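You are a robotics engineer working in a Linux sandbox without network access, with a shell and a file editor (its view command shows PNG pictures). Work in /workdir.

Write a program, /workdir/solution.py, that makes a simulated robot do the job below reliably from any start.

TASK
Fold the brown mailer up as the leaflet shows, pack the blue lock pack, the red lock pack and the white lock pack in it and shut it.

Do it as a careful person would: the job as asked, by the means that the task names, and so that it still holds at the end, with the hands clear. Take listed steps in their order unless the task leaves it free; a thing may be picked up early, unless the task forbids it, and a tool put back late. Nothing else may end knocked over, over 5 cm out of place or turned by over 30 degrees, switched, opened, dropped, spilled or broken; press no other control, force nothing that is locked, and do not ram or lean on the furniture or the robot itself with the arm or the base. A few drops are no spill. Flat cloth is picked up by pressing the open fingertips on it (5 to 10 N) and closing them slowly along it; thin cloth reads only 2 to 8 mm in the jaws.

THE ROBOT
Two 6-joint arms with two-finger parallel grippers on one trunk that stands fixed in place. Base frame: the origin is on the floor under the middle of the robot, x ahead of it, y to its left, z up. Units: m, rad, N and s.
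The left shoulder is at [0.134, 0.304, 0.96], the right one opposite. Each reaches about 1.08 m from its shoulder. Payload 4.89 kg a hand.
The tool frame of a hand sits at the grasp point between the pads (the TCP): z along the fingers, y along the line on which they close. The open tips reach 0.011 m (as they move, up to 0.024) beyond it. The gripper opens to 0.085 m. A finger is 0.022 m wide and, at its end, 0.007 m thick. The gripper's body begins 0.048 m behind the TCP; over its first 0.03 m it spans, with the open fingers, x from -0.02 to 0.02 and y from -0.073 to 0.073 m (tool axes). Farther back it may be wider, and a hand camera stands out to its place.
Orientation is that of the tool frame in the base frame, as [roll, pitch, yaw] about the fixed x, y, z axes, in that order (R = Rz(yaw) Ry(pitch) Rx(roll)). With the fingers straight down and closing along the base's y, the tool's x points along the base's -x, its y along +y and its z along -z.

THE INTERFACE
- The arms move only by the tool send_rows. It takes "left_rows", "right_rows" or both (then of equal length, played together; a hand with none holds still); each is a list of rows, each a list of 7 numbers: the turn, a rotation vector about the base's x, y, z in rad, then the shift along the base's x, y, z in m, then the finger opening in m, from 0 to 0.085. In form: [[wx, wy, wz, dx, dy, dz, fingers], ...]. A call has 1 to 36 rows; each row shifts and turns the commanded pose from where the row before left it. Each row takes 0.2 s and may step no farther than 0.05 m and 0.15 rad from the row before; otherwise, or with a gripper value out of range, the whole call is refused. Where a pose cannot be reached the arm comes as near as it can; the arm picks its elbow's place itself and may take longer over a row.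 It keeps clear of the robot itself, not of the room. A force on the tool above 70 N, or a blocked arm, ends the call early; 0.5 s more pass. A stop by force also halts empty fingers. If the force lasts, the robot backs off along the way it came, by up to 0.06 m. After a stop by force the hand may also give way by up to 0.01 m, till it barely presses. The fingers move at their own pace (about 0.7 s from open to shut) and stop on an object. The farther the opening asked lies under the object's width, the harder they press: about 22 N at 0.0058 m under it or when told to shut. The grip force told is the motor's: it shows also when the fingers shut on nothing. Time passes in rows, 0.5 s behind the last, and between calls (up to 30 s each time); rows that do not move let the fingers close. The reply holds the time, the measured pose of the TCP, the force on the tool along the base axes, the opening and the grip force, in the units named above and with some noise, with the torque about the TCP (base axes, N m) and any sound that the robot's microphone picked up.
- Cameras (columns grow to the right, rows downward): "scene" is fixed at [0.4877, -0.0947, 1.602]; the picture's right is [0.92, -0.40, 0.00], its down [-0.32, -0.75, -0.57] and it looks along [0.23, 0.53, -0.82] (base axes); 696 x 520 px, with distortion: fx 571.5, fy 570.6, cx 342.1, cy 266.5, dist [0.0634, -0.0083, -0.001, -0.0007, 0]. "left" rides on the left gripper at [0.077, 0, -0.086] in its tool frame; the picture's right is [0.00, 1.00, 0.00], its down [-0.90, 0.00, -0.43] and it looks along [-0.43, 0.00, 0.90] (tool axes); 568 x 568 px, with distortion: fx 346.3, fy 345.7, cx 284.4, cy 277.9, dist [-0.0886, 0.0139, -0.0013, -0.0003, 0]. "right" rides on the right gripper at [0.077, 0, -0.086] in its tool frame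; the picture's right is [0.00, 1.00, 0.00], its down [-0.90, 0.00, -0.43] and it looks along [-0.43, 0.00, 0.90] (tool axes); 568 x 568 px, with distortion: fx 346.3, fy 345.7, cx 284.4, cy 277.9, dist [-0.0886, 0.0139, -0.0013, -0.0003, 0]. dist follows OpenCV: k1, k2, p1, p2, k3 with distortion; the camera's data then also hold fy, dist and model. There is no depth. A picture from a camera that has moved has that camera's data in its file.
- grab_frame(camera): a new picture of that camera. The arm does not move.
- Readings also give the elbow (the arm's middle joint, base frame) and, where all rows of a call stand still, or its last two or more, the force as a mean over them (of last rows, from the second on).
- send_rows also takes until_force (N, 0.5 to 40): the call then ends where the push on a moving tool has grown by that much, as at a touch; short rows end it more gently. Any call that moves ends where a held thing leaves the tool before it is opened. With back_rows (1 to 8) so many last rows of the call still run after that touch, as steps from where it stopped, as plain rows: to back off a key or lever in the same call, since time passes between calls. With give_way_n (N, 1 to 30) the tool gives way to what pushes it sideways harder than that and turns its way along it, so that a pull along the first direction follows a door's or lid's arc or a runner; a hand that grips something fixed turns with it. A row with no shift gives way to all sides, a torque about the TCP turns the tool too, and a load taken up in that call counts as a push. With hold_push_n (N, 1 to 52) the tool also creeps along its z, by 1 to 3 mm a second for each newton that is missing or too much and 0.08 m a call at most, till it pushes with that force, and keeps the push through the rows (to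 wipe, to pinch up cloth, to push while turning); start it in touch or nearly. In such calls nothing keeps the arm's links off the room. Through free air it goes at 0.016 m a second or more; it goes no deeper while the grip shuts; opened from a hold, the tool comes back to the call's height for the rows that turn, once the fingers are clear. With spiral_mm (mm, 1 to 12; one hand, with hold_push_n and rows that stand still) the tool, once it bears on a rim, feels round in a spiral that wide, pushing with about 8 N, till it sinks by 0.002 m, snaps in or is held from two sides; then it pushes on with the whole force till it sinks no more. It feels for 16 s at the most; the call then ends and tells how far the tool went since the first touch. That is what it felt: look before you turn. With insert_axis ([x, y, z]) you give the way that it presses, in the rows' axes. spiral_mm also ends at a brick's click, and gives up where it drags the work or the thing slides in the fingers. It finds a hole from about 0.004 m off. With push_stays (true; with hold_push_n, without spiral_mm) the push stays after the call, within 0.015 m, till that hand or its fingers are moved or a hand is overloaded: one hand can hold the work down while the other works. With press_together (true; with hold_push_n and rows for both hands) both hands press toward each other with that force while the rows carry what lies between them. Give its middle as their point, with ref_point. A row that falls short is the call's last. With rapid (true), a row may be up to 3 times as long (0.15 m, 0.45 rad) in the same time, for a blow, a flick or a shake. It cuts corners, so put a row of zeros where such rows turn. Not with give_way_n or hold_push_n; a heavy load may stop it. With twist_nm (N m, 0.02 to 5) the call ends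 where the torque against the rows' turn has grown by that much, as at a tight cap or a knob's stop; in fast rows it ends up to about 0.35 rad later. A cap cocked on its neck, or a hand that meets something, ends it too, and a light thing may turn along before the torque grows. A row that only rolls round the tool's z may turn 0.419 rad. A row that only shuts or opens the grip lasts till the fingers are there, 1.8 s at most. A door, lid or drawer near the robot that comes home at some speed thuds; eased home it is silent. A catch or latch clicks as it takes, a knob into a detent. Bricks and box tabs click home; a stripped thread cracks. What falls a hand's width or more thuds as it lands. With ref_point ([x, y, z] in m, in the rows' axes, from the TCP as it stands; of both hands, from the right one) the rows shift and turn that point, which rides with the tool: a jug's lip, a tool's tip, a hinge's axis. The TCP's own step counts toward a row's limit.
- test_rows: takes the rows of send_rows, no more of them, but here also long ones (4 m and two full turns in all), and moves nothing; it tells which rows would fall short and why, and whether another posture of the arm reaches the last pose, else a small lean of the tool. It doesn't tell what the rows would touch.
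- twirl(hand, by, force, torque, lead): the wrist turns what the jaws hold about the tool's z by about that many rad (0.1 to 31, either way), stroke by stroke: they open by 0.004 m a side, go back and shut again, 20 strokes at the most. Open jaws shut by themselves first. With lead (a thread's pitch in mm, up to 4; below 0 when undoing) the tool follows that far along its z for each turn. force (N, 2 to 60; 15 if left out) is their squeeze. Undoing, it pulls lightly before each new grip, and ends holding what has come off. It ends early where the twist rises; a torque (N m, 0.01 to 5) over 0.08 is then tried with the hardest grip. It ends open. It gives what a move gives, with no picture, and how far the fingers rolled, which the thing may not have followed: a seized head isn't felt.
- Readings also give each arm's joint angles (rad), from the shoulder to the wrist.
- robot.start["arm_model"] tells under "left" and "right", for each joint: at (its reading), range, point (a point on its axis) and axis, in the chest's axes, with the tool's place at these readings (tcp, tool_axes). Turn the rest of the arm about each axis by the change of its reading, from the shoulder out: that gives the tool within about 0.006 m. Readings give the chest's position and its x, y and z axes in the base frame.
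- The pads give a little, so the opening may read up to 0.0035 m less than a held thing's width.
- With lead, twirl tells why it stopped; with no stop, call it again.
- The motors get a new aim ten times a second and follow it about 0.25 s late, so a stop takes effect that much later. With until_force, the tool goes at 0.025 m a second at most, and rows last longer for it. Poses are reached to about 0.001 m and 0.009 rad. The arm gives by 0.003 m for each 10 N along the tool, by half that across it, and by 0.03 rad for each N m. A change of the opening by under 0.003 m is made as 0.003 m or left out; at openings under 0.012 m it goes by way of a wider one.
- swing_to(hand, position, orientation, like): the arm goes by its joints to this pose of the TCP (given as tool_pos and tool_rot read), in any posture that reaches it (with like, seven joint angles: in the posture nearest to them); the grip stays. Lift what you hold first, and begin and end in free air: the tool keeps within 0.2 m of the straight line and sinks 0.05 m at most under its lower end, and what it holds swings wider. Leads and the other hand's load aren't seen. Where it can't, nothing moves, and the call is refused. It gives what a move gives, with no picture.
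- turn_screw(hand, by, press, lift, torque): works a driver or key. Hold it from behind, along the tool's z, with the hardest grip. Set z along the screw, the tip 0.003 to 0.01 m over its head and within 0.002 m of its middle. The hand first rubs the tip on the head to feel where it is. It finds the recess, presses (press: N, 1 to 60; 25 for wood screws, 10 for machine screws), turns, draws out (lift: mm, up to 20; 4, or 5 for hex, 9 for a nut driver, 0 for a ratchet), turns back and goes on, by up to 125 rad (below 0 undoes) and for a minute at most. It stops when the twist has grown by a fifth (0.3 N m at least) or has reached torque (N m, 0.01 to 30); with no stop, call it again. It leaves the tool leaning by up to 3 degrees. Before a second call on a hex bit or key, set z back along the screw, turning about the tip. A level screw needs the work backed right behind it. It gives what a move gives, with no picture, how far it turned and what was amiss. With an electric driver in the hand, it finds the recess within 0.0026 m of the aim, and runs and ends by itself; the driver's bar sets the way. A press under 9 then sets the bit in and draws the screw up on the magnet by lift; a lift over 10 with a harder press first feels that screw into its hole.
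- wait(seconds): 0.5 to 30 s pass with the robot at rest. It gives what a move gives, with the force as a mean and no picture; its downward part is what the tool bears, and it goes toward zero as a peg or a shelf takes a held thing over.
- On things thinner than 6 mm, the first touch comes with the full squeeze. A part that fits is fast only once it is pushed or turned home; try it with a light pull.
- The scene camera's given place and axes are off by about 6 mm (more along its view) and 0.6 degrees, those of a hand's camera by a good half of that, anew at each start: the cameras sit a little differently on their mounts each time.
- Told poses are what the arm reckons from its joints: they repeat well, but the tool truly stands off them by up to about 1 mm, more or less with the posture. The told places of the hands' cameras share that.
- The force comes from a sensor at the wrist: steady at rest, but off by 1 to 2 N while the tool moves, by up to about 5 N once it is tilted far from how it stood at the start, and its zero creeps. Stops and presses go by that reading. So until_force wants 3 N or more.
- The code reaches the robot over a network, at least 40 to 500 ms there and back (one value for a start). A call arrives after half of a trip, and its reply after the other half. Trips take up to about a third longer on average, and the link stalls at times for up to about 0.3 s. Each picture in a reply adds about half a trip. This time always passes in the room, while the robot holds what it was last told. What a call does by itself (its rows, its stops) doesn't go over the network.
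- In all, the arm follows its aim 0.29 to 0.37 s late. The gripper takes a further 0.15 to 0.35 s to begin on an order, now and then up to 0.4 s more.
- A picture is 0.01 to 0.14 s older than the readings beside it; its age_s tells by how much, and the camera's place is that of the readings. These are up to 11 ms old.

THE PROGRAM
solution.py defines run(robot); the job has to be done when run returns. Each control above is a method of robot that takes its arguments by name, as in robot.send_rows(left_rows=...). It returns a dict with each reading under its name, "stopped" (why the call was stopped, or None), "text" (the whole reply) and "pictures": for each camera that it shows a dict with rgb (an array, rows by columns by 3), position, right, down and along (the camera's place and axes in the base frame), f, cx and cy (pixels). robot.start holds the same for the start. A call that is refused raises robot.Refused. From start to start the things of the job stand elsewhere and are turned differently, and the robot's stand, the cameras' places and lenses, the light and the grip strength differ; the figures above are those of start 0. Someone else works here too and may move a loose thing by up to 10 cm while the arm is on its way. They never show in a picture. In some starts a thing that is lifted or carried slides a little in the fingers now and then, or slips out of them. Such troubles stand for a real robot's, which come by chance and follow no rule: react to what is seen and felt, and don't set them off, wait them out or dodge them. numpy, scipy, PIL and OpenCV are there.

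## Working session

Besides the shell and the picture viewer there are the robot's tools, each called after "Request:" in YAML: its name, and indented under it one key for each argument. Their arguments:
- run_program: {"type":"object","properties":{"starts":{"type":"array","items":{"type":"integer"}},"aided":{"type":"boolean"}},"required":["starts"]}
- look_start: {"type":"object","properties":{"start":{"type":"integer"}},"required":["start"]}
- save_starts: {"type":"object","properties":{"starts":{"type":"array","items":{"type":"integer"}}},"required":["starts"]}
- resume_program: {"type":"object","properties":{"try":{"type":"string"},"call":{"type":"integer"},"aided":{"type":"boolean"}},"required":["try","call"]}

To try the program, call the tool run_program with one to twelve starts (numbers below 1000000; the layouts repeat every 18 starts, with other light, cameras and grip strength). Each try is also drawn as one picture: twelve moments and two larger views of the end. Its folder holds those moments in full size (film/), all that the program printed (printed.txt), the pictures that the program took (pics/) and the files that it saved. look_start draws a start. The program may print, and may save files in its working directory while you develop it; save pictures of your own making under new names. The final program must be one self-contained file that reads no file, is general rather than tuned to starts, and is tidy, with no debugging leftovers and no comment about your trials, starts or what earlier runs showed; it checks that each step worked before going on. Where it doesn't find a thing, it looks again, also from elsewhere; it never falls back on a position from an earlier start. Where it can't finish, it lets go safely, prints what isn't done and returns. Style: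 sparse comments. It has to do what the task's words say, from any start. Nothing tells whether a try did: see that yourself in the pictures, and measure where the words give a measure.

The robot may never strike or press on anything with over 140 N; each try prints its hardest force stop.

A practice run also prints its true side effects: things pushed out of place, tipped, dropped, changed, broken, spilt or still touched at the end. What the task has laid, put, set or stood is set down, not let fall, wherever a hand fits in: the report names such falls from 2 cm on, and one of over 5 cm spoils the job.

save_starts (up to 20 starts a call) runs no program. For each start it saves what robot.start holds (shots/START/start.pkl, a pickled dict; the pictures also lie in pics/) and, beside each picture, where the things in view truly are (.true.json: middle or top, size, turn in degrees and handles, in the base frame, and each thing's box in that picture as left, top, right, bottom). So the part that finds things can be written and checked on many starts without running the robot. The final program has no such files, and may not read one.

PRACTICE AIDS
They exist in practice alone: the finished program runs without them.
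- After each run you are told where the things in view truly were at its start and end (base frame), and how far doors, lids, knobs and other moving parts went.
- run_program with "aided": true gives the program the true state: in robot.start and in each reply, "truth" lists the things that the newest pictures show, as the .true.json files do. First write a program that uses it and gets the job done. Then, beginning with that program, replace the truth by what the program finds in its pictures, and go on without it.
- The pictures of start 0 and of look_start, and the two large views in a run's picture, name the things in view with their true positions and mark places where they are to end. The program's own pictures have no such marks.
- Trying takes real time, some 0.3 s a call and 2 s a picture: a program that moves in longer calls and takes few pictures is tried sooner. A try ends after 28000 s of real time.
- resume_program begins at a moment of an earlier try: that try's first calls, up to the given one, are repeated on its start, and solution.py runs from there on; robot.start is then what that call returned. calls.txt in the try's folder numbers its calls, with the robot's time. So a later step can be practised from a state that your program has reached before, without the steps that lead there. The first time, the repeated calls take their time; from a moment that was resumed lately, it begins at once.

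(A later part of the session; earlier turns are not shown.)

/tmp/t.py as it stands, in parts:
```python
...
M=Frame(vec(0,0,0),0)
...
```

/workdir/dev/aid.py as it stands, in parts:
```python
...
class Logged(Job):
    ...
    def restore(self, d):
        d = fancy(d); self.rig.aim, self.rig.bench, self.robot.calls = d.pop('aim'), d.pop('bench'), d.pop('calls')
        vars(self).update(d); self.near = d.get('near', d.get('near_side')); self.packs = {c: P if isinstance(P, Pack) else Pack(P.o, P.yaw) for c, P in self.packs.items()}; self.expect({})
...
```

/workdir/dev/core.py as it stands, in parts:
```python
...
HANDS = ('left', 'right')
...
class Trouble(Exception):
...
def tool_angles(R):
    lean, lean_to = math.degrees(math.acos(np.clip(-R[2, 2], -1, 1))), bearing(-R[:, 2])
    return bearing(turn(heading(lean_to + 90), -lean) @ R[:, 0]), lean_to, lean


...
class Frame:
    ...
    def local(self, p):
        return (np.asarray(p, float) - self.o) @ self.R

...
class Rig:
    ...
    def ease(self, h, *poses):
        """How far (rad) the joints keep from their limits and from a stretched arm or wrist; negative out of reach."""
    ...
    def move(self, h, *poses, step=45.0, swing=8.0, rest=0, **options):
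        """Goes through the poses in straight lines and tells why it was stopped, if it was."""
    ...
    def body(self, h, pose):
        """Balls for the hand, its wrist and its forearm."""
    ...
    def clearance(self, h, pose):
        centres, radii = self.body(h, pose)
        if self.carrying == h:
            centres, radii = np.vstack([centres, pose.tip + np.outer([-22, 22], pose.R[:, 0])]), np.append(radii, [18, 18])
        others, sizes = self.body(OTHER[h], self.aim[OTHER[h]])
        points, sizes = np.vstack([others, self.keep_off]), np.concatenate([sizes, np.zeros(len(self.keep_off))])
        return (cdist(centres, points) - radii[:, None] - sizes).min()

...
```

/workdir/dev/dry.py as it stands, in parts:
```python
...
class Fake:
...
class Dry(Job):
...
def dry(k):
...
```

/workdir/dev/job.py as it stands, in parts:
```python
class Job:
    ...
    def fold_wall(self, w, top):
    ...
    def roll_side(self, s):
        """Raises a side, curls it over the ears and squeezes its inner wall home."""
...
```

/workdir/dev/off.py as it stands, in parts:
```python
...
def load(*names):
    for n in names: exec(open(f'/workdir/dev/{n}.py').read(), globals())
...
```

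Request:
run_program:
  starts: [1,6,4,11]
  aided: true

```text
start 1: the program ran to its end; ended at 1098 s after 536 calls; force stops 0; side effects: none; picture: runs/035_start1/film.png
truly, at the start (base frame, m): brown mailer middle [0.859, -0.258, 0.741], turned 45.0 degrees; blue lock pack middle [1.023, -0.069, 0.751], turned 84.0 degrees; brown mailer inside top [0.856, -0.255, 0.743], turned 45.0 degrees; red lock pack middle [0.593, -0.337, 0.751], turned -80.0 degrees; white lock pack middle [0.616, -0.461, 0.751], turned -163.0 degrees; black rotor middle [0.447, -0.496, 0.749], turned -123.0 degrees; brown mailer tuck flap middle [0.717, -0.113, 0.741], turned to -0.0 degrees (shut 90.0, open 0.0); round metal liner middle [0.532, -0.595, 0.748], turned -135.0 degrees; white baffle ring middle [0.359, -0.599, 0.746], turned -135.0 degrees; clear drum middle [0.45, -0.719, 0.78], turned -135.0 degrees; brown mailer lid middle [0.762, -0.16, 0.741], turned to -0.0 degrees (shut 90.0, open 0.0); brown mailer left lid wing middle [0.695, -0.225, 0.741], turned to 0.0 degrees (shut 90.0, open 0.0); brown mailer right lid wing middle [0.828, -0.093, 0.741], turned to 0.0 degrees (shut 90.0, open 0.0); brown mailer back wall middle [0.81, -0.208, 0.741], turned to -0.0 degrees (shut 90.0, open 0.0); brown mailer left inner wall middle [0.742, -0.374, 0.741], turned to 0.0 degrees (shut 90.0, open 0.0); brown mailer left back ear middle [0.737, -0.283, 0.741], turned to 0.0 degrees (shut 90.0, open 0.0)
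truly, at the end (base frame, m): brown mailer inside top [0.752, -0.169, 0.743], turned -119.0 degrees; brown mailer back wall middle [0.789, -0.189, 0.765], turned to 91.2 degrees (shut 90.0, open 0.0); brown mailer lid middle [0.749, -0.167, 0.786], turned to 91.5 degrees (shut 90.0, open 0.0); brown mailer right wall top middle [0.707, -0.242, 0.789], turned to 90.2 degrees (shut 90.0, open 0.0); brown mailer left wall top middle [0.789, -0.092, 0.788], turned to 93.8 degrees (shut 90.0, open 0.0); brown mailer right lid wing middle [0.712, -0.234, 0.77], turned to 93.8 degrees (shut 90.0, open 0.0); brown mailer left lid wing middle [0.785, -0.101, 0.77], turned to 94.8 degrees (shut 90.0, open 0.0); brown mailer right inner wall middle [0.709, -0.238, 0.766], turned to 88.9 degrees (shut 90.0, open 0.0); brown mailer left inner wall middle [0.787, -0.095, 0.765], turned to 85.4 degrees (shut 90.0, open 0.0); brown mailer right outer wall middle [0.706, -0.244, 0.765], turned to 89.4 degrees (shut 90.0, open 0.0); brown mailer left outer wall middle [0.791, -0.089, 0.765], turned to 89.4 degrees (shut 90.0, open 0.0); brown mailer tuck flap middle [0.71, -0.146, 0.764], turned to 87.9 degrees (shut 90.0, open 0.0); brown mailer front wall middle [0.707, -0.144, 0.765], turned to 89.3 degrees (shut 90.0, open 0.0); leaflet middle [1.001, -0.466, 0.873], turned -137.0 degrees
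truly, parts that move: brown mailer tuck flap turns from 90 (shut) to 0 (open) degrees: -0 at the start, -1.1 to 114 on the way, 87.9 at the end; brown mailer lid turns from 90 (shut) to 0 (open) degrees: -0 at the start, -47.8 to 91.5 on the way, 91.5 at the end; brown mailer left lid wing turns from 90 (shut) to 0 (open) degrees: 0 at the start, 0 to 161.1 on the way, 94.8 at the end; brown mailer right lid wing turns from 90 (shut) to 0 (open) degrees: 0 at the start, 0 to 158.9 on the way, 93.8 at the end; brown mailer back wall turns from 90 (shut) to 0 (open) degrees: -0 at the start, -0 to 158.3 on the way, 91.2 at the end; brown mailer left inner wall turns from 90 (shut) to 0 (open) degrees: 0 at the start, 0 to 110.1 on the way, 85.4 at the end; brown mailer left back ear turns from 90 (shut) to 0 (open) degrees: 0 at the start, -71 to 157.4 on the way, 89.4 at the end; brown mailer left wall top turns from 90 (shut) to 0 (open) degrees: -0 at the start, -0 to 99.5 on the way, 93.8 at the end
38.] 88 off(1,6,-2) tilt=0 fr=87 ba=85 Lfe=-13
[153 t=324 r11] carry: B[100.  11.] 0 off(-0,-0,0) tilt=0 Rfe=-13
   [172] row 2 (right hand): the held thing left the tool; 
[179 t=386 r12] fold_ears -1 162: B[99. 12.] 0 off(-1,1,0) tilt=0 fr=81 Lfe=93 Lbe=92
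[191 t=414 r13] carry: B[-20.  11.] 0 off(0,0,0) tilt=0 
   [210] row 2 (left hand): the held thing left the tool; t
[217 t=475 r14] fold_ears 1 162: B[-20.  11.] 0 off(0,0,0) tilt=0 fr=79 Rfe=94 Rbe=92
   [229] row 2 (left hand): the held thing left the tool; t
   [237] row 7 (right hand): the held thing left the tool; 
[246 t=535 r15] roll_side 1: B[-20.  14.] 0 off(0,3,0) tilt=0 Rfe=89 Rbe=89 Ro=90 Rt=71 Ri=107
   [251]  heard: click
[259 t=554 r16] lock_side 1 24: B[-19.  15.] 0 off(1,1,0) tilt=0 Rt=90 Ri=89
[271 t=577 r17] carry: B[100.  11.] 0 off(-0,-0,0) tilt=0 
   [283] row 2 (right hand): the held thing left the tool; 
[302 t=642 r18] roll_side -1: B[100.  12.] 0 off(0,1,0) tilt=0 ba=89 Lfe=89 Lbe=89 Lo=90 Lt=76 Li=103
   [307]  heard: click
[318 t=668 r19] lock_side -1 24: B[100.  12.] 0 off(0,0,0) tilt=0 Lt=95 Li=84
[332 t=694 r20] carry: B[21. 73.] 15 off(0,-1,0) tilt=0 
   [347] row 2 (right hand): the held thing left the tool; 
[357 t=747 r21] fold_wing -1 163: B[20. 72.] 15 off(-1,-0,0) tilt=0 li=-26 Lw=95
   [371] row 2 (left hand): the held thing left the tool; t
[381 t=802 r22] fold_tuck 115: B[20. 74.] 16 off(0,1,1) tilt=0 li=-24 tu=52
   [396] row 2 (left hand): the held thing left the tool; t
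[406 t=857 r23] fold_wing 1 163: B[20. 74.] 16 off(0,0,0) tilt=0 li=-26 Rw=94
   [416] row 9 (right hand): touch; the commanded pose now 
put 9.8 33.9
[427 t=891 r25] pack blue: B[18. 72.] 16 off(-3,-1,0) tilt=0 tu=56
   [437] row 9 (right hand): touch; the commanded pose now 
put -2.0 33.9
[448 t=926 r27] pack red: B[18. 72.] 16 off(0,0,0) tilt=0 
   pack blue [-17.  -2.  11.] 179 0
   pack red [-11.  -1.  11.] 0 0
   [458] row 9 (right hand): touch; the commanded pose now 
put -0.9 33.9
[469 t=960 r29] pack white: B[18. 72.] 16 off(0,0,0) tilt=0 
   pack red [-6.  0. 11.] -1 0
   [487] row 2 (right hand): the held thing left the tool; 
   [492] row 2 (left hand): the held thing left the tool; t
[502 t=1029 r30] shut: B[15. 74.] 16 off(-2,3,0) tilt=0 fr=89 li=69 tu=100
   pack blue [-0. -4. 11.] 1 0
   pack red [-3.  3. 11.] 1 0
   pack white [-3.  4. 11.] 1 0
   [526] row 2 (left hand): the held thing left the tool; t
[536 t=1098 r31] shut: B[15. 74.] 16 off(0,0,0) tilt=0 ba=91 li=92 tu=88

start 6: the program ran to its end; ended at 963 s after 447 calls; force stops 0; side effects: none; picture: runs/035_start6/film.png
truly, at the start (base frame, m): brown mailer middle [0.72, -0.356, 0.741], turned -122.0 degrees; blue lock pack middle [0.803, -0.062, 0.751], turned 107.0 degrees; brown mailer inside top [0.723, -0.358, 0.743], turned -122.0 degrees; red lock pack middle [0.752, -0.64, 0.751], turned -12.0 degrees; white lock pack middle [0.838, -0.621, 0.751], turned -159.0 degrees; pivot pin middle [0.729, 0.033, 0.77], turned 90.0 degrees; steel press lever middle [0.649, 0.083, 0.755], turned -172.0 degrees; brown mailer right inner wall middle [0.632, -0.496, 0.741], turned to 0.0 degrees (shut 90.0, open 0.0); red lever ball middle [0.782, 0.03, 0.773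], turned 90.0 degrees; brown mailer right wall top middle [0.646, -0.474, 0.741], turned to 0.0 degrees (shut 90.0, open 0.0); black thumb nut middle [0.733, 0.1, 0.766], turned 90.0 degrees; brown mailer right front ear middle [0.606, -0.408, 0.741], turned to -0.0 degrees (shut 90.0, open 0.0); brown mailer right outer wall middle [0.66, -0.451, 0.741], turned to -0.0 degrees (shut 90.0, open 0.0); brown mailer left front ear middle [0.718, -0.231, 0.741], turned to -0.0 degrees (shut 90.0, open 0.0); flat tooling block middle [0.757, 0.085, 0.754], turned -90.0 degrees; black thumb nut middle [0.733, 0.155, 0.766], turned 90.0 degrees
truly, at the end (base frame, m): brown mailer middle [0.637, -0.358, 0.741], turned -91.0 degrees; brown mailer inside top [0.641, -0.358, 0.743], turned -91.0 degrees; brown mailer back wall middle [0.683, -0.359, 0.765], turned to 91.2 degrees (shut 90.0, open 0.0); brown mailer lid middle [0.637, -0.358, 0.786], turned to 91.5 degrees (shut 90.0, open 0.0); brown mailer left wall top middle [0.638, -0.273, 0.788], turned to 94.0 degrees (shut 90.0, open 0.0); brown mailer right wall top middle [0.635, -0.443, 0.788], turned to 94.5 degrees (shut 90.0, open 0.0); brown mailer right lid wing middle [0.636, -0.433, 0.77], turned to 97.2 degrees (shut 90.0, open 0.0); brown mailer left lid wing middle [0.639, -0.282, 0.77], turned to 92.4 degrees (shut 90.0, open 0.0); brown mailer left inner wall middle [0.638, -0.277, 0.765], turned to 85.1 degrees (shut 90.0, open 0.0); brown mailer right inner wall middle [0.635, -0.439, 0.765], turned to 84.6 degrees (shut 90.0, open 0.0); brown mailer left outer wall middle [0.639, -0.27, 0.765], turned to 89.4 degrees (shut 90.0, open 0.0); brown mailer right outer wall middle [0.635, -0.447, 0.765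], turned to 89.4 degrees (shut 90.0, open 0.0); brown mailer tuck flap middle [0.593, -0.357, 0.764], turned to 87.9 degrees (shut 90.0, open 0.0); brown mailer front wall middle [0.59, -0.357, 0.765], turned to 89.3 degrees (shut 90.0, open 0.0); brown mailer left front ear middle [0.611, -0.272, 0.764], turned to 89.3 degrees (shut 90.0, open 0.0); leaflet middle [1.046, -0.489, 0.873], turned -92.0 degrees
truly, parts that move: brown mailer right inner wall turns from 90 (shut) to 0 (open) degrees: 0 at the start, 0 to 105.2 on the way, 84.6 at the end; brown mailer right wall top turns from 90 (shut) to 0 (open) degrees: 0 at the start, 0 to 95.2 on the way, 94.5 at the end; brown mailer right front ear turns from 90 (shut) to 0 (open) degrees: -0 at the start, -41.1 to 160.9 on the way, 89.4 at the end; brown mailer right outer wall turns from 90 (shut) to 0 (open) degrees: -0 at the start, -0.1 to 92.4 on the way, 89.4 at the end; brown mailer left front ear turns from 90 (shut) to 0 (open) degrees: -0 at the start, -41.1 to 157.3 on the way, 89.3 at the end; brown mailer right back ear turns from 90 (shut) to 0 (open) degrees: 0 at the start, -66.6 to 160.5 on the way, 89.4 at the end; brown mailer left outer wall turns from 90 (shut) to 0 (open) degrees: -0 at the start, -0 to 90.6 on the way, 89.4 at the end; brown mailer left wall top turns from 90 (shut) to 0 (open) degrees: 0 at the start, 0 to 99.3 on the way, 94 at the end
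56 t=122 r5] drag: B[ 3. 36.] -90 off(-1,3,-0) tilt=0 
   [74] row 2 (left hand): the held thing left the tool; t
[85 t=194 r6] fold_wall 1 158: B[-0. 37.] -90 off(-1,-3,0) tilt=0 ba=91 li=-22 Lbe=-36 Rbe=-36
   [101] row 2 (right hand): the held thing left the tool; 
[111 t=264 r7] fold_wall -1 158: B[ 5. 38.] -88 off(-1,5,2) tilt=0 fr=89 ba=84 Rfe=-19
[122 t=288 r8] carry: B[-11.  11.] -0 off(-1,0,-0) tilt=0 Lfe=-19
   [140] row 2 (right hand): the held thing left the tool; 
[147 t=347 r9] fold_ears -1 162: B[-11.  11.] -0 off(0,0,0) tilt=0 fr=83 ba=82 Lfe=92 Lbe=93
   [166] row 2 (left hand): the held thing left the tool; t
[174 t=411 r10] fold_ears 1 162: B[-11.  11.] -0 off(0,0,0) tilt=0 fr=82 Rfe=94 Rbe=94
   [187] row 2 (left hand): the held thing left the tool; t
   [195] row 7 (right hand): the held thing left the tool; 
[204 t=476 r11] roll_side 1: B[-11.  12.] -0 off(0,1,0) tilt=0 Rfe=89 Rbe=89 Ro=90 Rt=76 Ri=103
   [209]  heard: click
[216 t=495 r12] lock_side 1 24: B[-11.  12.] -0 off(0,0,0) tilt=0 Rt=95 Ri=84
   [227] row 2 (right hand): the held thing left the tool; 
[246 t=559 r13] roll_side -1: B[-11.  13.] -0 off(0,1,0) tilt=0 ba=89 Lbe=89 Lo=90 Lt=76 Li=102
   [251]  heard: click
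[262 t=586 r14] lock_side -1 24: B[-11.  13.] -0 off(0,0,0) tilt=0 Lt=94 Li=85
[276 t=613 r15] carry: B[-1. 61.] -0 off(-1,-1,-0) tilt=0 
   [290] row 2 (right hand): the held thing left the tool; 
[300 t=666 r16] fold_wing -1 163: B[-0. 61.] -0 off(1,-0,0) tilt=0 li=-24 Lfe=89 Lw=94
   [311] row 5 (right hand): the held thing left the tool; 
   [316] row 2 (left hand): the held thing left the tool; t
[326 t=725 r17] fold_tuck 115: B[ 1. 61.] -0 off(1,-0,0) tilt=0 tu=56
   [341] row 2 (left hand): the held thing left the tool; t
[351 t=781 r18] fold_wing 1 163: B[ 2. 61.] -1 off(1,-0,-1) tilt=0 Rw=97
   [361] row 9 (right hand): touch; the commanded pose now 
put -1.0 33.9
[372 t=818 r20] pack blue: B[ 2. 61.] -1 off(0,0,0) tilt=0 
   [382] row 9 (right hand): touch; the commanded pose now 
put -0.8 33.9
[393 t=856 r22] pack white: B[ 2. 61.] -1 off(0,0,0) tilt=0 
   pack blue [-15.   0.  11.] 177 0
   pack white [-13.  -0.  11.] 0 0
   [403] row 9 (right hand): touch; the commanded pose now 
put -0.6 33.9
[414 t=893 r24] pack red: B[ 2. 61.] -1 off(0,0,0) tilt=0 
   pack red [-0. -2. 11.] 0 0
   pack white [-6. -0. 11.] 1 0
   [437] row 2 (left hand): the held thing left the tool; t
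[447 t=962 r25] shut: B[ 2. 62.] -1 off(-0,1,0) tilt=0 fr=89 ba=91 li=92 tu=88

start 4: the program ran to its end; ended at 432 s after 181 calls; force stops 0; side effects: sample mailer on the floor; picture: runs/035_start4/film.png
truly, at the start (base frame, m): brown mailer middle [0.749, 0.363, 0.741], turned 129.0 degrees; blue lock pack middle [0.835, 0.676, 0.751], turned 10.0 degrees; brown mailer inside top [0.746, 0.361, 0.743], turned 129.0 degrees; red lock pack middle [0.79, 0.009, 0.751], turned 37.0 degrees; white lock pack middle [0.752, 0.118, 0.751], turned 116.0 degrees; black rotor middle [0.667, -0.085, 0.749], turned -78.0 degrees; white baffle ring middle [0.677, -0.22, 0.746], turned -90.0 degrees; round metal liner middle [0.797, -0.095, 0.748], turned -90.0 degrees; brown mailer right inner wall middle [0.645, 0.492, 0.741], turned to 0.0 degrees (shut 90.0, open 0.0); brown mailer right lid wing middle [0.582, 0.349, 0.741], turned to 0.0 degrees (shut 90.0, open 0.0); brown mailer right back ear middle [0.63, 0.402, 0.741], turned to 0.0 degrees (shut 90.0, open 0.0); brown mailer right wall top middle [0.662, 0.472, 0.741], turned to 0.0 degrees (shut 90.0, open 0.0); brown mailer tuck flap middle [0.59, 0.236, 0.741], turned to -0.0 degrees (shut 90.0, open 0.0); brown mailer left lid wing middle [0.699, 0.203, 0.741], turned to 0.0 degrees (shut 90.0, open 0.0); brown mailer right outer wall middle [0.679, 0.451, 0.741], turned to -0.0 degrees (shut 90.0, open 0.0); clear drum middle [0.827, -0.24, 0.78], turned -90.0 degrees
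truly, at the end (base frame, m): brown mailer middle [0.309, 0.775, 0.001], turned 151.0 degrees; blue lock pack middle [0.835, 0.676, 0.751], turned 10.0 degrees; brown mailer inside top [0.307, 0.772, 0.003], turned 151.0 degrees; red lock pack middle [0.79, 0.009, 0.751], turned 37.0 degrees; white lock pack middle [0.752, 0.118, 0.751], turned 116.0 degrees
truly, parts that move: brown mailer right inner wall turns from 90 (shut) to 0 (open) degrees: 0 at the start, 0 to 0 on the way, -0 at the end; brown mailer right lid wing turns from 90 (shut) to 0 (open) degrees: 0 at the start, -1.5 to 0 on the way, -1.5 at the end; brown mailer right back ear turns from 90 (shut) to 0 (open) degrees: 0 at the start, -60.1 to 0.1 on the way, -30.9 at the end; brown mailer right wall top turns from 90 (shut) to 0 (open) degrees: 0 at the start, 0 to 0.3 on the way, 0.3 at the end; brown mailer tuck flap turns from 90 (shut) to 0 (open) degrees: -0 at the start, -1.1 to 1.4 on the way, -1.1 at the end; brown mailer left lid wing turns from 90 (shut) to 0 (open) degrees: 0 at the start, 0 to 0 on the way, 0 at the end; brown mailer right outer wall turns from 90 (shut) to 0 (open) degrees: -0 at the start, -0 to -0 on the way, -0 at the end; brown mailer lid turns from 90 (shut) to 0 (open) degrees: -0 at the start, -43.3 to 5.7 on the way, -21.6 at the end
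edge 572.1 -90.69 [-372, -372, -352, -352, -372] 5 -1 -1
   [35] row 3 (left hand): the held thing left the tool; t
   [37] row 2 (left hand): the held thing left the tool; t
[44 t=112 r4] drag: B[56. 79.] 127 off(44,-56,37) tilt=0 
   [52] row 2 (left hand): the held thing left the tool; t
[59 t=143 r5] drag: B[13. 40.] 91 off(5,-13,1) tilt=0 
   [77] row 2 (right hand): the held thing left the tool; 
[88 t=221 r6] fold_wall 1 158: B[16. 41.] 91 off(1,-3,0) tilt=0 ba=91 li=-22 Lbe=-33 Rbe=-33
   [96] row 2 (left hand): the held thing left the tool; t
[103 t=250 r7] drag: B[-2. 37.] 95 off(2,2,5) tilt=0 ba=82
   [111] row 2 (left hand): the held thing left the tool; t
[118 t=280 r8] drag: B[-6. 38.] 94 off(3,6,4) tilt=0 
   [126] row 2 (left hand): the held thing left the tool; t
[133 t=309 r9] drag: B[-5. 37.] 92 off(2,5,2) tilt=0 
   [141] row 2 (left hand): the held thing left the tool; t
[148 t=339 r10] drag: B[-5. 36.] 92 off(1,5,2) tilt=0 
   [151]  heard: thud
   [162] row 2 (left hand): the held thing left the tool; t
[173 t=410 r11] fold_wall -1 158: B[-407. -272.] -118 off(-297,411,150) tilt=0 
turn the left ears in: the right hand was stopped on its way: out of reach
FAILED the right hand was stopped on its way: out of reach fold_ears -1 162 181

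start 11: the program ran to its end; ended at 629 s after 291 calls; force stops 0; side effects: sample mailer on the floor; picture: runs/035_start11/film.png
truly, at the start (base frame, m): brown mailer middle [0.747, -0.244, 0.741], turned -95.0 degrees; blue lock pack middle [0.935, -0.077, 0.751], turned 172.0 degrees; brown mailer inside top [0.751, -0.244, 0.743], turned -95.0 degrees; red lock pack middle [0.59, -0.411, 0.751], turned -164.0 degrees; white lock pack middle [0.657, -0.485, 0.751], turned 38.0 degrees; round metal liner middle [0.532, -0.595, 0.748], turned -135.0 degrees; black rotor middle [0.447, -0.496, 0.749], turned -123.0 degrees; clear drum middle [0.45, -0.719, 0.78], turned -135.0 degrees; brown mailer left front ear middle [0.689, -0.133, 0.741], turned to -0.0 degrees (shut 90.0, open 0.0); white baffle ring middle [0.359, -0.599, 0.746], turned -135.0 degrees; brown mailer left inner wall middle [0.763, -0.08, 0.741], turned to 0.0 degrees (shut 90.0, open 0.0); brown mailer left wall top middle [0.761, -0.106, 0.741], turned to -0.0 degrees (shut 90.0, open 0.0); brown mailer left outer wall middle [0.758, -0.132, 0.741], turned to -0.0 degrees (shut 90.0, open 0.0); brown mailer right inner wall middle [0.732, -0.408, 0.741], turned to 0.0 degrees (shut 90.0, open 0.0); brown mailer right front ear middle [0.669, -0.342, 0.741], turned to -0.0 degrees (shut 90.0, open 0.0); brown mailer front wall middle [0.678, -0.237, 0.741], turned to 0.0 degrees (shut 90.0, open 0.0)
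truly, at the end (base frame, m): blue lock pack middle [1.02, -0.097, 0.751], turned 90.0 degrees; red lock pack middle [0.579, -0.421, 0.751], turned -145.0 degrees; white lock pack middle [0.657, -0.485, 0.751], turned 38.0 degrees; black rotor middle [0.447, -0.496, 0.749], turned -123.0 degrees; white baffle ring middle [0.359, -0.599, 0.746], turned -135.0 degrees
truly, parts that move: brown mailer left front ear turns from 90 (shut) to 0 (open) degrees: -0 at the start, -49.2 to 158.4 on the way, 92.1 at the end; brown mailer left inner wall turns from 90 (shut) to 0 (open) degrees: 0 at the start, 0 to 0 on the way, -0 at the end; brown mailer left wall top turns from 90 (shut) to 0 (open) degrees: -0 at the start, -0 to -0 on the way, -0 at the end; brown mailer left outer wall turns from 90 (shut) to 0 (open) degrees: -0 at the start, -0.2 to 0.5 on the way, 0.4 at the end; brown mailer right inner wall turns from 90 (shut) to 0 (open) degrees: 0 at the start, 0 to 109.3 on the way, 85.1 at the end; brown mailer right front ear turns from 90 (shut) to 0 (open) degrees: -0 at the start, -49.2 to 160.3 on the way, 89.3 at the end; brown mailer front wall turns from 90 (shut) to 0 (open) degrees: 0 at the start, 0 to 151.9 on the way, 88.5 at the end; brown mailer right wall top turns from 90 (shut) to 0 (open) degrees: 0 at the start, 0 to 94 on the way, 94 at the end
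edge 568.8 -135.02 [-356, -366, -286, -446, -356] 10 -1 1
   [37] row 6 (right hand): touch; the commanded pose now 
put -0.0 34.0
[44 t=98 r5] move_aside blue: B[  0. 132.] 40 off(0,0,0) tilt=0 
   [52] row 2 (right hand): the held thing left the tool; 
[59 t=126 r6] drag: B[-17.  45.] 90 off(10,7,0) tilt=0 
   [67] row 2 (right hand): the held thing left the tool; 
[74 t=149 r7] drag: B[-13.  36.] 89 off(1,3,-1) tilt=0 
   [92] row 2 (right hand): the held thing left the tool; 
[102 t=213 r8] fold_wall 1 158: B[-11.  37.] 89 off(1,-1,0) tilt=0 ba=92 li=-23 Lbe=-39 Rbe=-39
   [119] row 2 (left hand): the held thing left the tool; t
[128 t=277 r9] fold_wall -1 158: B[-16.  38.] 88 off(1,5,-1) tilt=0 fr=90 ba=84 Lfe=-24
[139 t=301 r10] carry: B[70. 11.] 0 off(0,-0,0) tilt=0 Rfe=-24
   pack red [13.  7. 11.] 19 0
   [158] row 2 (right hand): the held thing left the tool; 
[165 t=362 r11] fold_ears -1 162: B[69. 12.] 0 off(-1,1,0) tilt=0 fr=84 Lfe=92 Lbe=93
[177 t=390 r12] carry: B[-90.  11.] 0 off(0,-0,0) tilt=0 
   [196] row 2 (left hand): the held thing left the tool; t
[203 t=451 r13] fold_ears 1 162: B[-90.  11.] 0 off(0,0,0) tilt=0 ba=82 Rfe=93 Rbe=94
   [215] row 2 (left hand): the held thing left the tool; t
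[231 t=510 r14] roll_side 1: B[-89.  12.] 0 off(1,1,0) tilt=0 Rfe=89 Rbe=89 Ro=90 Rt=72 Ri=106
   [236]  heard: click
[244 t=529 r15] lock_side 1 24: B[-89.  12.] 0 off(0,0,0) tilt=0 Rt=94 Ri=85
[256 t=556 r16] carry: B[72. 11.] 0 off(2,-0,0) tilt=0 fr=88
   [259]  heard: thud
   [268] row 2 (right hand): the held thing left the tool; 
[286 t=617 r17] roll_side -1: B[ -17. -701.] -6 off(-88,-712,-6) tilt=77 
lock the left side: the left hand was stopped on its way: out of reach
FAILED the left hand was stopped on its way: out of reach lock_side -1 24 291
```

```bash
cd /workdir; ls runs/035_start4/film runs/035_start11/film; sed -n 146,156p runs/035_start4/calls.txt; sed -n 254,264p runs/035_start11/calls.txt; cat runs/035_start1/printed.txt | head -30; head -8 runs/035_start6/printed.txt
```

```text
runs/035_start11/film:
00_0s.png
01_35s.png
02_75s.png
03_105s.png
04_142s.png
05_198s.png
06_233s.png
07_318s.png
08_411s.png
09_504s.png
10_557s.png
11_629s.png

runs/035_start4/film:
00_0s.png
01_20s.png
02_50s.png
03_76s.png
04_110s.png
05_135s.png
06_164s.png
07_209s.png
08_251s.png
09_297s.png
10_358s.png
11_432s.png
146 338.9 s grab_frame
147 339.4 s grab_frame
148 339.9 s grab_frame
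149 342.1 s send_rows
150 345.1 s send_rows
151 349.1 s send_rows
152 354.7 s send_rows
153 358.3 s send_rows
154 360.1 s send_rows
155 362.4 s send_rows
156 365.2 s send_rows
254 556.6 s grab_frame
255 556.7 s grab_frame
256 556.9 s grab_frame
257 558.6 s send_rows
258 561.6 s send_rows
259 565.3 s send_rows
260 567.8 s send_rows
261 571.2 s send_rows
262 572.8 s send_rows
263 574.9 s send_rows
264 577.3 s send_rows
edge 572.2 -135.06 [-426, -416, -326, -446, -406] 15 -1 1
   [37] row 6 (right hand): touch; the commanded pose now 
put 0.3 33.9
[44 t=95 r5] move_aside red: B[  1. 217.] -180 off(0,0,0) tilt=0 
   [52] row 2 (right hand): the held thing left the tool; 
[59 t=123 r6] drag: B[ 25. 159.] 137 off(4,-18,-2) tilt=0 
   [67] row 2 (right hand): the held thing left the tool; 
[74 t=149 r7] drag: B[14. 43.] 88 off(8,-4,-2) tilt=0 
   [82] row 2 (right hand): the held thing left the tool; 
[89 t=172 r8] drag: B[11. 36.] 90 off(1,-1,0) tilt=0 
   [106] row 2 (right hand): the held thing left the tool; 
[116 t=237 r9] fold_wall 1 158: B[14. 37.] 90 off(1,-4,0) tilt=0 ba=92 li=-24 Lbe=-39 Rbe=-39
   [133] row 2 (left hand): the held thing left the tool; t
[142 t=300 r10] fold_wall -1 158: B[ 9. 38.] 88 off(1,6,-2) tilt=0 fr=87 ba=85 Lfe=-13
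[153 t=324 r11] carry: B[100.  11.] 0 off(-0,-0,0) tilt=0 Rfe=-13
   [172] row 2 (right hand): the held thing left the tool; 
[179 t=386 r12] fold_ears -1 162: B[99. 12.] 0 off(-1,1,0) tilt=0 fr=81 Lfe=93 Lbe=92
[191 t=414 r13] carry: B[-20.  11.] 0 off(0,0,0) tilt=0 
   [210] row 2 (left hand): the held thing left the tool; t
[217 t=475 r14] fold_ears 1 162: B[-20.  11.] 0 off(0,0,0) tilt=0 fr=79 Rfe=94 Rbe=92
   [229] row 2 (left hand): the held thing left the tool; t
   [237] row 7 (right hand): the held thing left the tool; 
[246 t=535 r15] roll_side 1: B[-20.  14.] 0 off(0,3,0) tilt=0 Rfe=89 Rbe=89 Ro=90 Rt=71 Ri=107
   [251]  heard: click
[259 t=554 r16] lock_side 1 24: B[-19.  15.] 0 off(1,1,0) tilt=0 Rt=90 Ri=89
[271 t=577 r17] carry: B[100.  11.] 0 off(-0,-0,0) tilt=0 
   [283] row 2 (right hand): the held thing left the tool; 
[302 t=642 r18] roll_side -1: B[100.  12.] 0 off(0,1,0) tilt=0 ba=89 Lfe=89 Lbe=89 Lo=90 Lt=76 Li=103
   [307]  heard: click
[318 t=668 r19] lock_side -1 24: B[100.  12.] 0 off(0,0,0) tilt=0 Lt=95 Li=84
edge 573.3 -89.79 [359, 359, 349, 349, 359] 0 1 1
   [33] row 17 (right hand): the held thing left the tool;
   [35] row 2 (right hand): the held thing left the tool; 
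[42 t=98 r4] drag: B[11. 45.] -90 off(-10,11,-0) tilt=0 
   [49] row 2 (right hand): the held thing left the tool; 
[56 t=122 r5] drag: B[ 3. 36.] -90 off(-1,3,-0) tilt=0 
   [74] row 2 (left hand): the held thing left the tool; t
[85 t=194 r6] fold_wall 1 158: B[-0. 37.] -90 off(-1,-3,0) tilt=0 ba=91 li=-22 Lbe=-36 Rbe=-36
```

View /workdir/runs/035_start4/film.png

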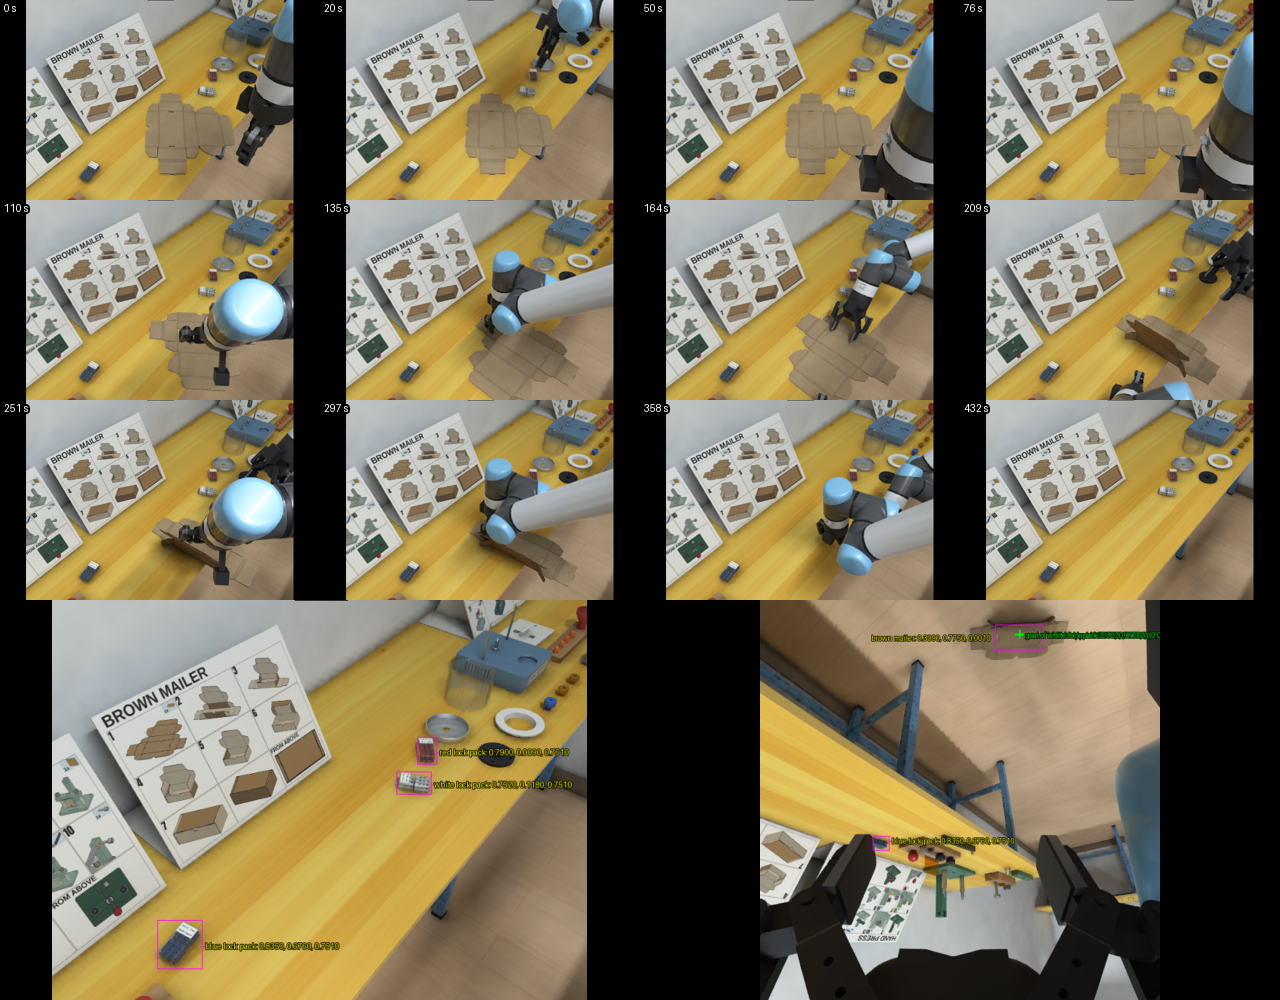

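View /workdir/runs/035_start11/film.png

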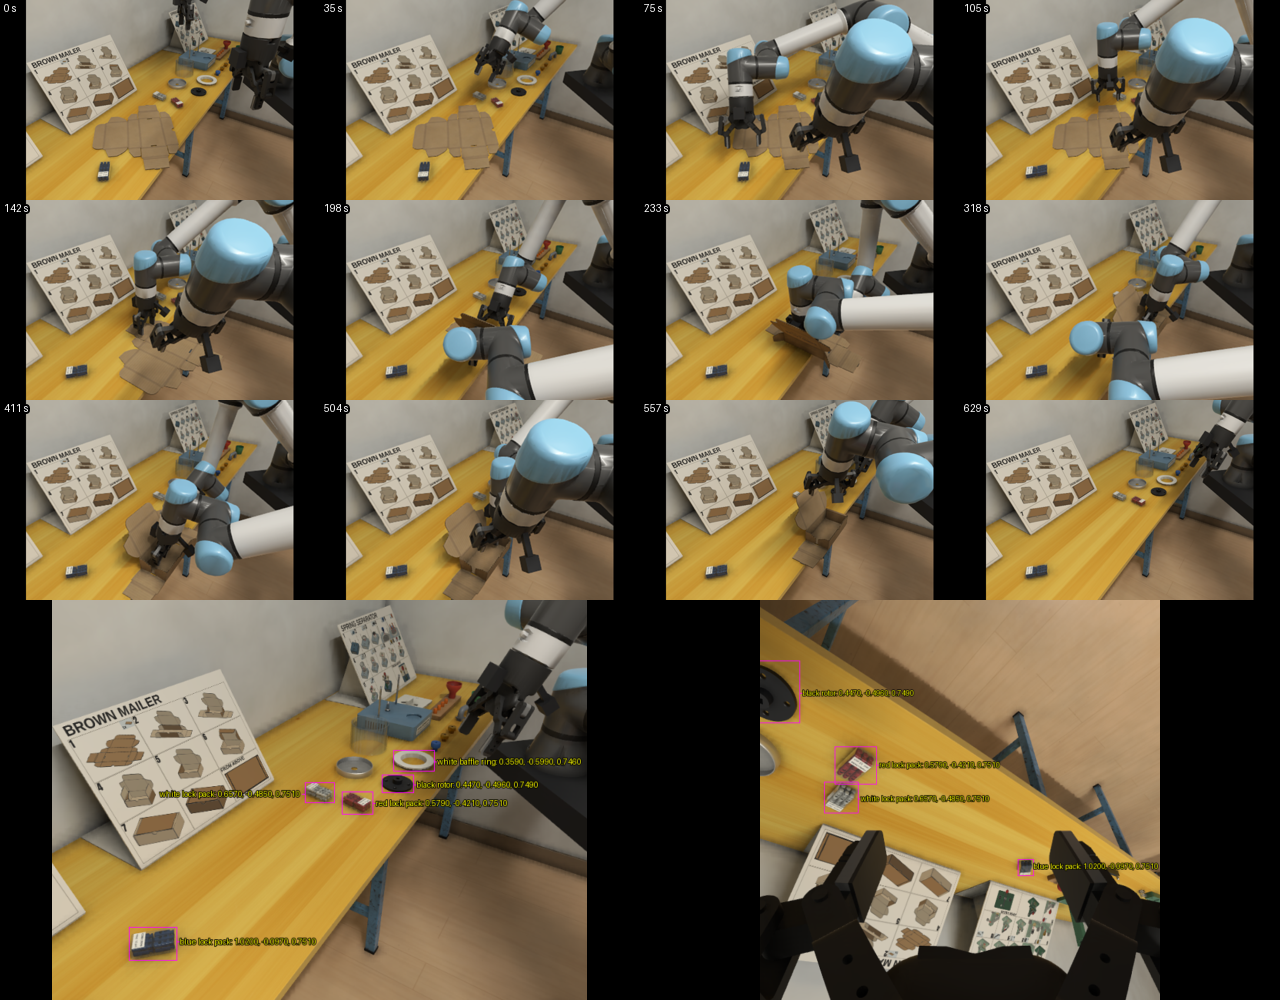

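```bash
cd /workdir/dev; cat off.py dry.py
```

```text
# offline helpers
import pickle, json, glob, time, sys
def load(*names):
    for n in names: exec(open(f'/workdir/dev/{n}.py').read(), globals())
load('core', 'model', 'see')
def start(k): return pickle.load(open(f'/workdir/shots/{k}/start.pkl', 'rb'))
def truth0(k):
    T = {}
    for c in ('scene', 'left', 'right'):
        d = json.load(open(f'/workdir/shots/{k}/pics/000_{c}.true.json')); d = d.get('things', d) if isinstance(d, dict) else d
        T.update({t['name']: t for t in d})
    return T
def tframe(t): return Frame(vec(1000 * t['centre'][0], 1000 * t['centre'][1], 740), t['yaw'])
class Start:
    def __init__(self, k): self.start = start(k)
def screens(rig):
    b = [rig.body(h, rig.aim[h]) for h in HANDS]
    return np.vstack([x[0] for x in b]), np.concatenate([x[1] for x in b])
exec(open('/workdir/dev/off.py').read()); load('poses', 'job')
class Fake:
    def __init__(self, k): self.start = start(k); self.s = dict(self.start); self.s['text'] = ''; self.t = 0; self.k = k
    def wait(self, seconds): self.t += seconds; return self.s
    def send_rows(self, left_rows=None, right_rows=None, **o):
        h, rows = ('left', left_rows) if left_rows else ('right', right_rows)
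        R = Rotation.from_euler('xyz', self.s[h + '_tool_rot']); p = np.array(self.s[h + '_tool_pos'], float)
        for r in rows:
            assert norm(r[:3]) <= .15 and norm(r[3:6]) <= .05 and 0 <= r[6] <= .085, (STEP[0], r)
            R = Rotation.from_rotvec(r[:3]) * R; p = p + r[3:6]; self.t += max(.2, norm(r[3:6]) / .025 * ('until_force' in o))
            pose = Pose(1000 * p + R.as_matrix()[:, 2] * tip_length(1000 * r[6]), R.as_matrix(), 1000 * r[6]); rig = self.job.rig
            c, rr = rig.body(h, pose); c2, r2 = rig.body(OTHER[h], rig.aim[OTHER[h]])
            e, d = rig.ease(h, pose), (cdist(c, c2) - rr[:, None] - r2).min()
            L = LOG.setdefault(STEP[0], [9, 999, '', 999, 999])
            if self.job.B: q = self.job.B.local(c); L[3] = min(L[3], (375 + .35 * q[:, 2] - q[:, 1] - rr).min()); far = np.arange(len(c)) > 7; L[4] = min(L[4], (q[:, 2] - rr)[far & (q[:, 1] + rr > 0)].min(initial=999))
            if e < L[0]: j = rig.joints(h, pose); L[0], L[2] = e, h[0] + str((self.job.B.local(pose.tip).round().tolist(), np.round(tool_angles(self.job.B.R.T @ pose.R)).tolist()) if j is None else j[0].round(1).tolist())
            L[1] = min(L[1], d)
        g = rows[-1][6]; self.t += .7
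        if STEP[0].endswith('carry') and g == 0: g = .003
        self.s = {**self.s, h + '_tool_pos': p, h + '_tool_rot': R.as_euler('xyz'), h + '_finger_gap': g + (.006 if g in (.028, .06) else 0), 'stopped': None}
        return self.s
STEP, LOG = [''], {}
class Dry(Job):
    def snap(self, camera, picture=None): return None
    def first_sight(self): return tframe(self.T['brown mailer'])
    def calibrate(self, v): pass
    def follow(self, v): self.expect({})
    def find_packs(self, v): self.packs = {c: Pack(tframe(self.T[c + ' lock pack']).o, self.T[c + ' lock pack']['yaw']) for c in COLOURS}
    def check_pack(self, c, v): pass
    def press(self, h, pose, force):
        self.rig.travel(h, pose.moved(75 * UP)); self.rig.go(h, pose); self.rig.clicks += 1
def tag(name):
    f = getattr(Job, name)
    def g(self, *a):
        old = STEP[0]; STEP[0] = name + ''.join(str(x)[:2] for x in a[:1] if isinstance(x, (int, str))) if name not in ('look', 'carry', 'drag') else name
        try: return f(self, *a)
        finally: STEP[0] = old
    setattr(Dry, name, g)
for n in 'survey look drag carry fold_wall fold_ears roll_side lock_side fold_wing fold_tuck shut pack move_aside'.split(): tag(n)
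_Chart = Chart
def dry(k):
    global bench_edge, Chart, print
    r = Fake(k); job = r.job = Dry(r); job.T = truth0(k); LOG.clear()
    a = -135 if k in (1, 11, 13, 14) else -90
    V = [View(r.start['pictures'][c], c, np.zeros(6), screens(job.rig)) for c in ('scene', 'left', 'right')]
    def bench_edge(v, near, robot):
        E = Frame(570 * heading(a + 90) + 740 * UP, a); return E.sub(E.local(near)[0], 0)
    Chart = lambda v, *x: _Chart(V, *x)
    class E0:
        eye = vec(1000, 0, 0)
    job.snap = lambda *x: E0
    import builtins; print = lambda *a, **k: None if a[0] == 'put' else builtins.print(*a)
    try: job.survey(); job.work()
    except Trouble as t: builtins.print('TROUBLE', t)
    print = builtins.print
    print(k, f't={r.t:.0f} ', [round(F.o @ job.B.R[:, 0]) for F in (job.B, job.S, job.F[-1], job.F[1], job.G)], round(wrap(job.G.yaw-job.B.yaw)), job.lid_side, job.near, [n for n in LOG if 'aside' in n], ' '.join(f'{n}:{v[0]:.2f}{v[2] if v[0] < .05 else ""}/{v[1]:.0f}' + (f'/back{v[3]:.0f}' if v[3] < 30 else '') + (f'/low{v[4]:.0f}' if v[4] < (40 if 'wing' in n or 'tuck' in n else 5) else '') for n, v in LOG.items() if v[0] < .1 or v[1] < 5 or v[3] < 30 or v[4] < (40 if 'wing' in n or 'tuck' in n else 5)))
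    return job
if __name__ == '__main__':
    for k in map(int, sys.argv[1:]): dry(k)
```

```bash
cd /workdir/dev; cat > rep.py <<'E'
# replays job steps kinematically from a saved state, printing each travel's clearance
exec(open('/workdir/dev/dry.py').read().split("if __name__")[0]); load('aid')
def replay(run, k, call):
    r = Fake(k); job = r.job = Dry(r); d = pickle.load(open(f'/workdir/runs/{run}_start{k}/state{call:04d}.pkl', 'rb'))
    Logged.restore(job, d)
    for h in HANDS:
        a = job.rig.aim[h]; r.s[h + '_tool_pos'] = a.tcp / 1000; r.s[h + '_tool_rot'] = Rotation.from_matrix(a.R).as_euler('xyz'); r.s[h + '_finger_gap'] = a.gap / 1000
    rig = job.rig; move = rig.move; rig.last = r.s
    def m(h, *poses, **o):
        if o.get('swing') == 8.5:
            def cl(p):
                c, rr = rig.body(h, p); return (cdist(c, rig.keep_off) - rr[:, None]).min()
            print(h, 'travel', len(poses), 'need', round(rig.clearance(h, rig.aim[h])), round(rig.clearance(h, poses[-1])), 'ease', round(rig.ease(h, *poses), 2))
            for p in poses: print('    ', np.round(job.M.local(p.tip)), np.round(tool_angles(job.M.R.T @ p.R)), round(cl(p)), round(rig.clearance(h, p)), round(rig.ease(h, p), 2))
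        return move(h, *poses, **o)
    rig.move = m
    return job
E
python3 - <<'E'
exec(open('/workdir/dev/rep.py').read())
for run,k,c,f in (('035',4,148,lambda j:j.fold_wall(-1,158)),('035',11,256,lambda j:j.roll_side(-1))):
    job=replay(run,k,c)
    def stop(*a): raise Trouble('x')
    job.press=stop
    try: f(job)
    except Trouble as t: print(t)
E
```

```text
left travel 4 need 127 173 ease 0.73
     [-93. 183. 267.] [129. 129.  28.] 130 130 0.75
     [-104.  215.  258.] [132. 132.  27.] 139 139 0.74
     [-116.  247.  249.] [135. 135.  26.] 154 154 0.73
     [-127.  279.  240.] [138. 138.  25.] 173 173 0.73
right travel 8 need 200 45 ease 0.82
     [-85. -72. 245.] [-136. -123.   30.] 205 205 1.0
     [-82. -81. 214.] [-142. -116.   31.] 196 196 1.0
     [-79. -90. 183.] [-149. -111.   33.] 176 176 1.0
     [-76. -99. 152.] [-155. -105.   35.] 145 145 1.0
     [ -74. -107.  121.] [-161. -101.   37.] 114 114 1.0
     [ -71. -116.   90.] [-167.  -97.   40.] 86 86 0.97
     [ -68. -125.   59.] [-174.  -93.   42.] 62 62 0.9
     [ -65. -133.   28.] [180. -90.  45.] 45 45 0.82
x
right travel 3 need 79 149 ease 0.41
     [ 97. -47. 234.] [-42. -42.  27.] 146 101 0.47
     [117. -79. 237.] [-46. -46.  26.] 178 124 0.43
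     [ 138. -110.  240.] [-50. -50.  25.] 209 149 0.41
left travel 9 need 113 41 ease 0.42
     [-94. -19. 207.] [-136. -148.   30.] 125 125 0.96
     [-110.  -21.  184.] [-131. -154.   31.] 116 116 0.93
     [-127.  -23.  161.] [-125. -159.   32.] 107 107 0.9
     [-143.  -25.  138.] [-119. -163.   34.] 102 102 0.86
     [-159.  -27.  116.] [-113. -167.   36.] 98 98 0.8
     [-175.  -29.   93.] [-107. -171.   38.] 85 85 0.73
     [-192.  -32.   70.] [-102. -174.   40.] 63 63 0.65
     [-208.  -34.   47.] [ -96. -177.   43.] 47 47 0.55
     [-224.  -36.   25.] [-90. 180.  45.] 41 41 0.42
x
```

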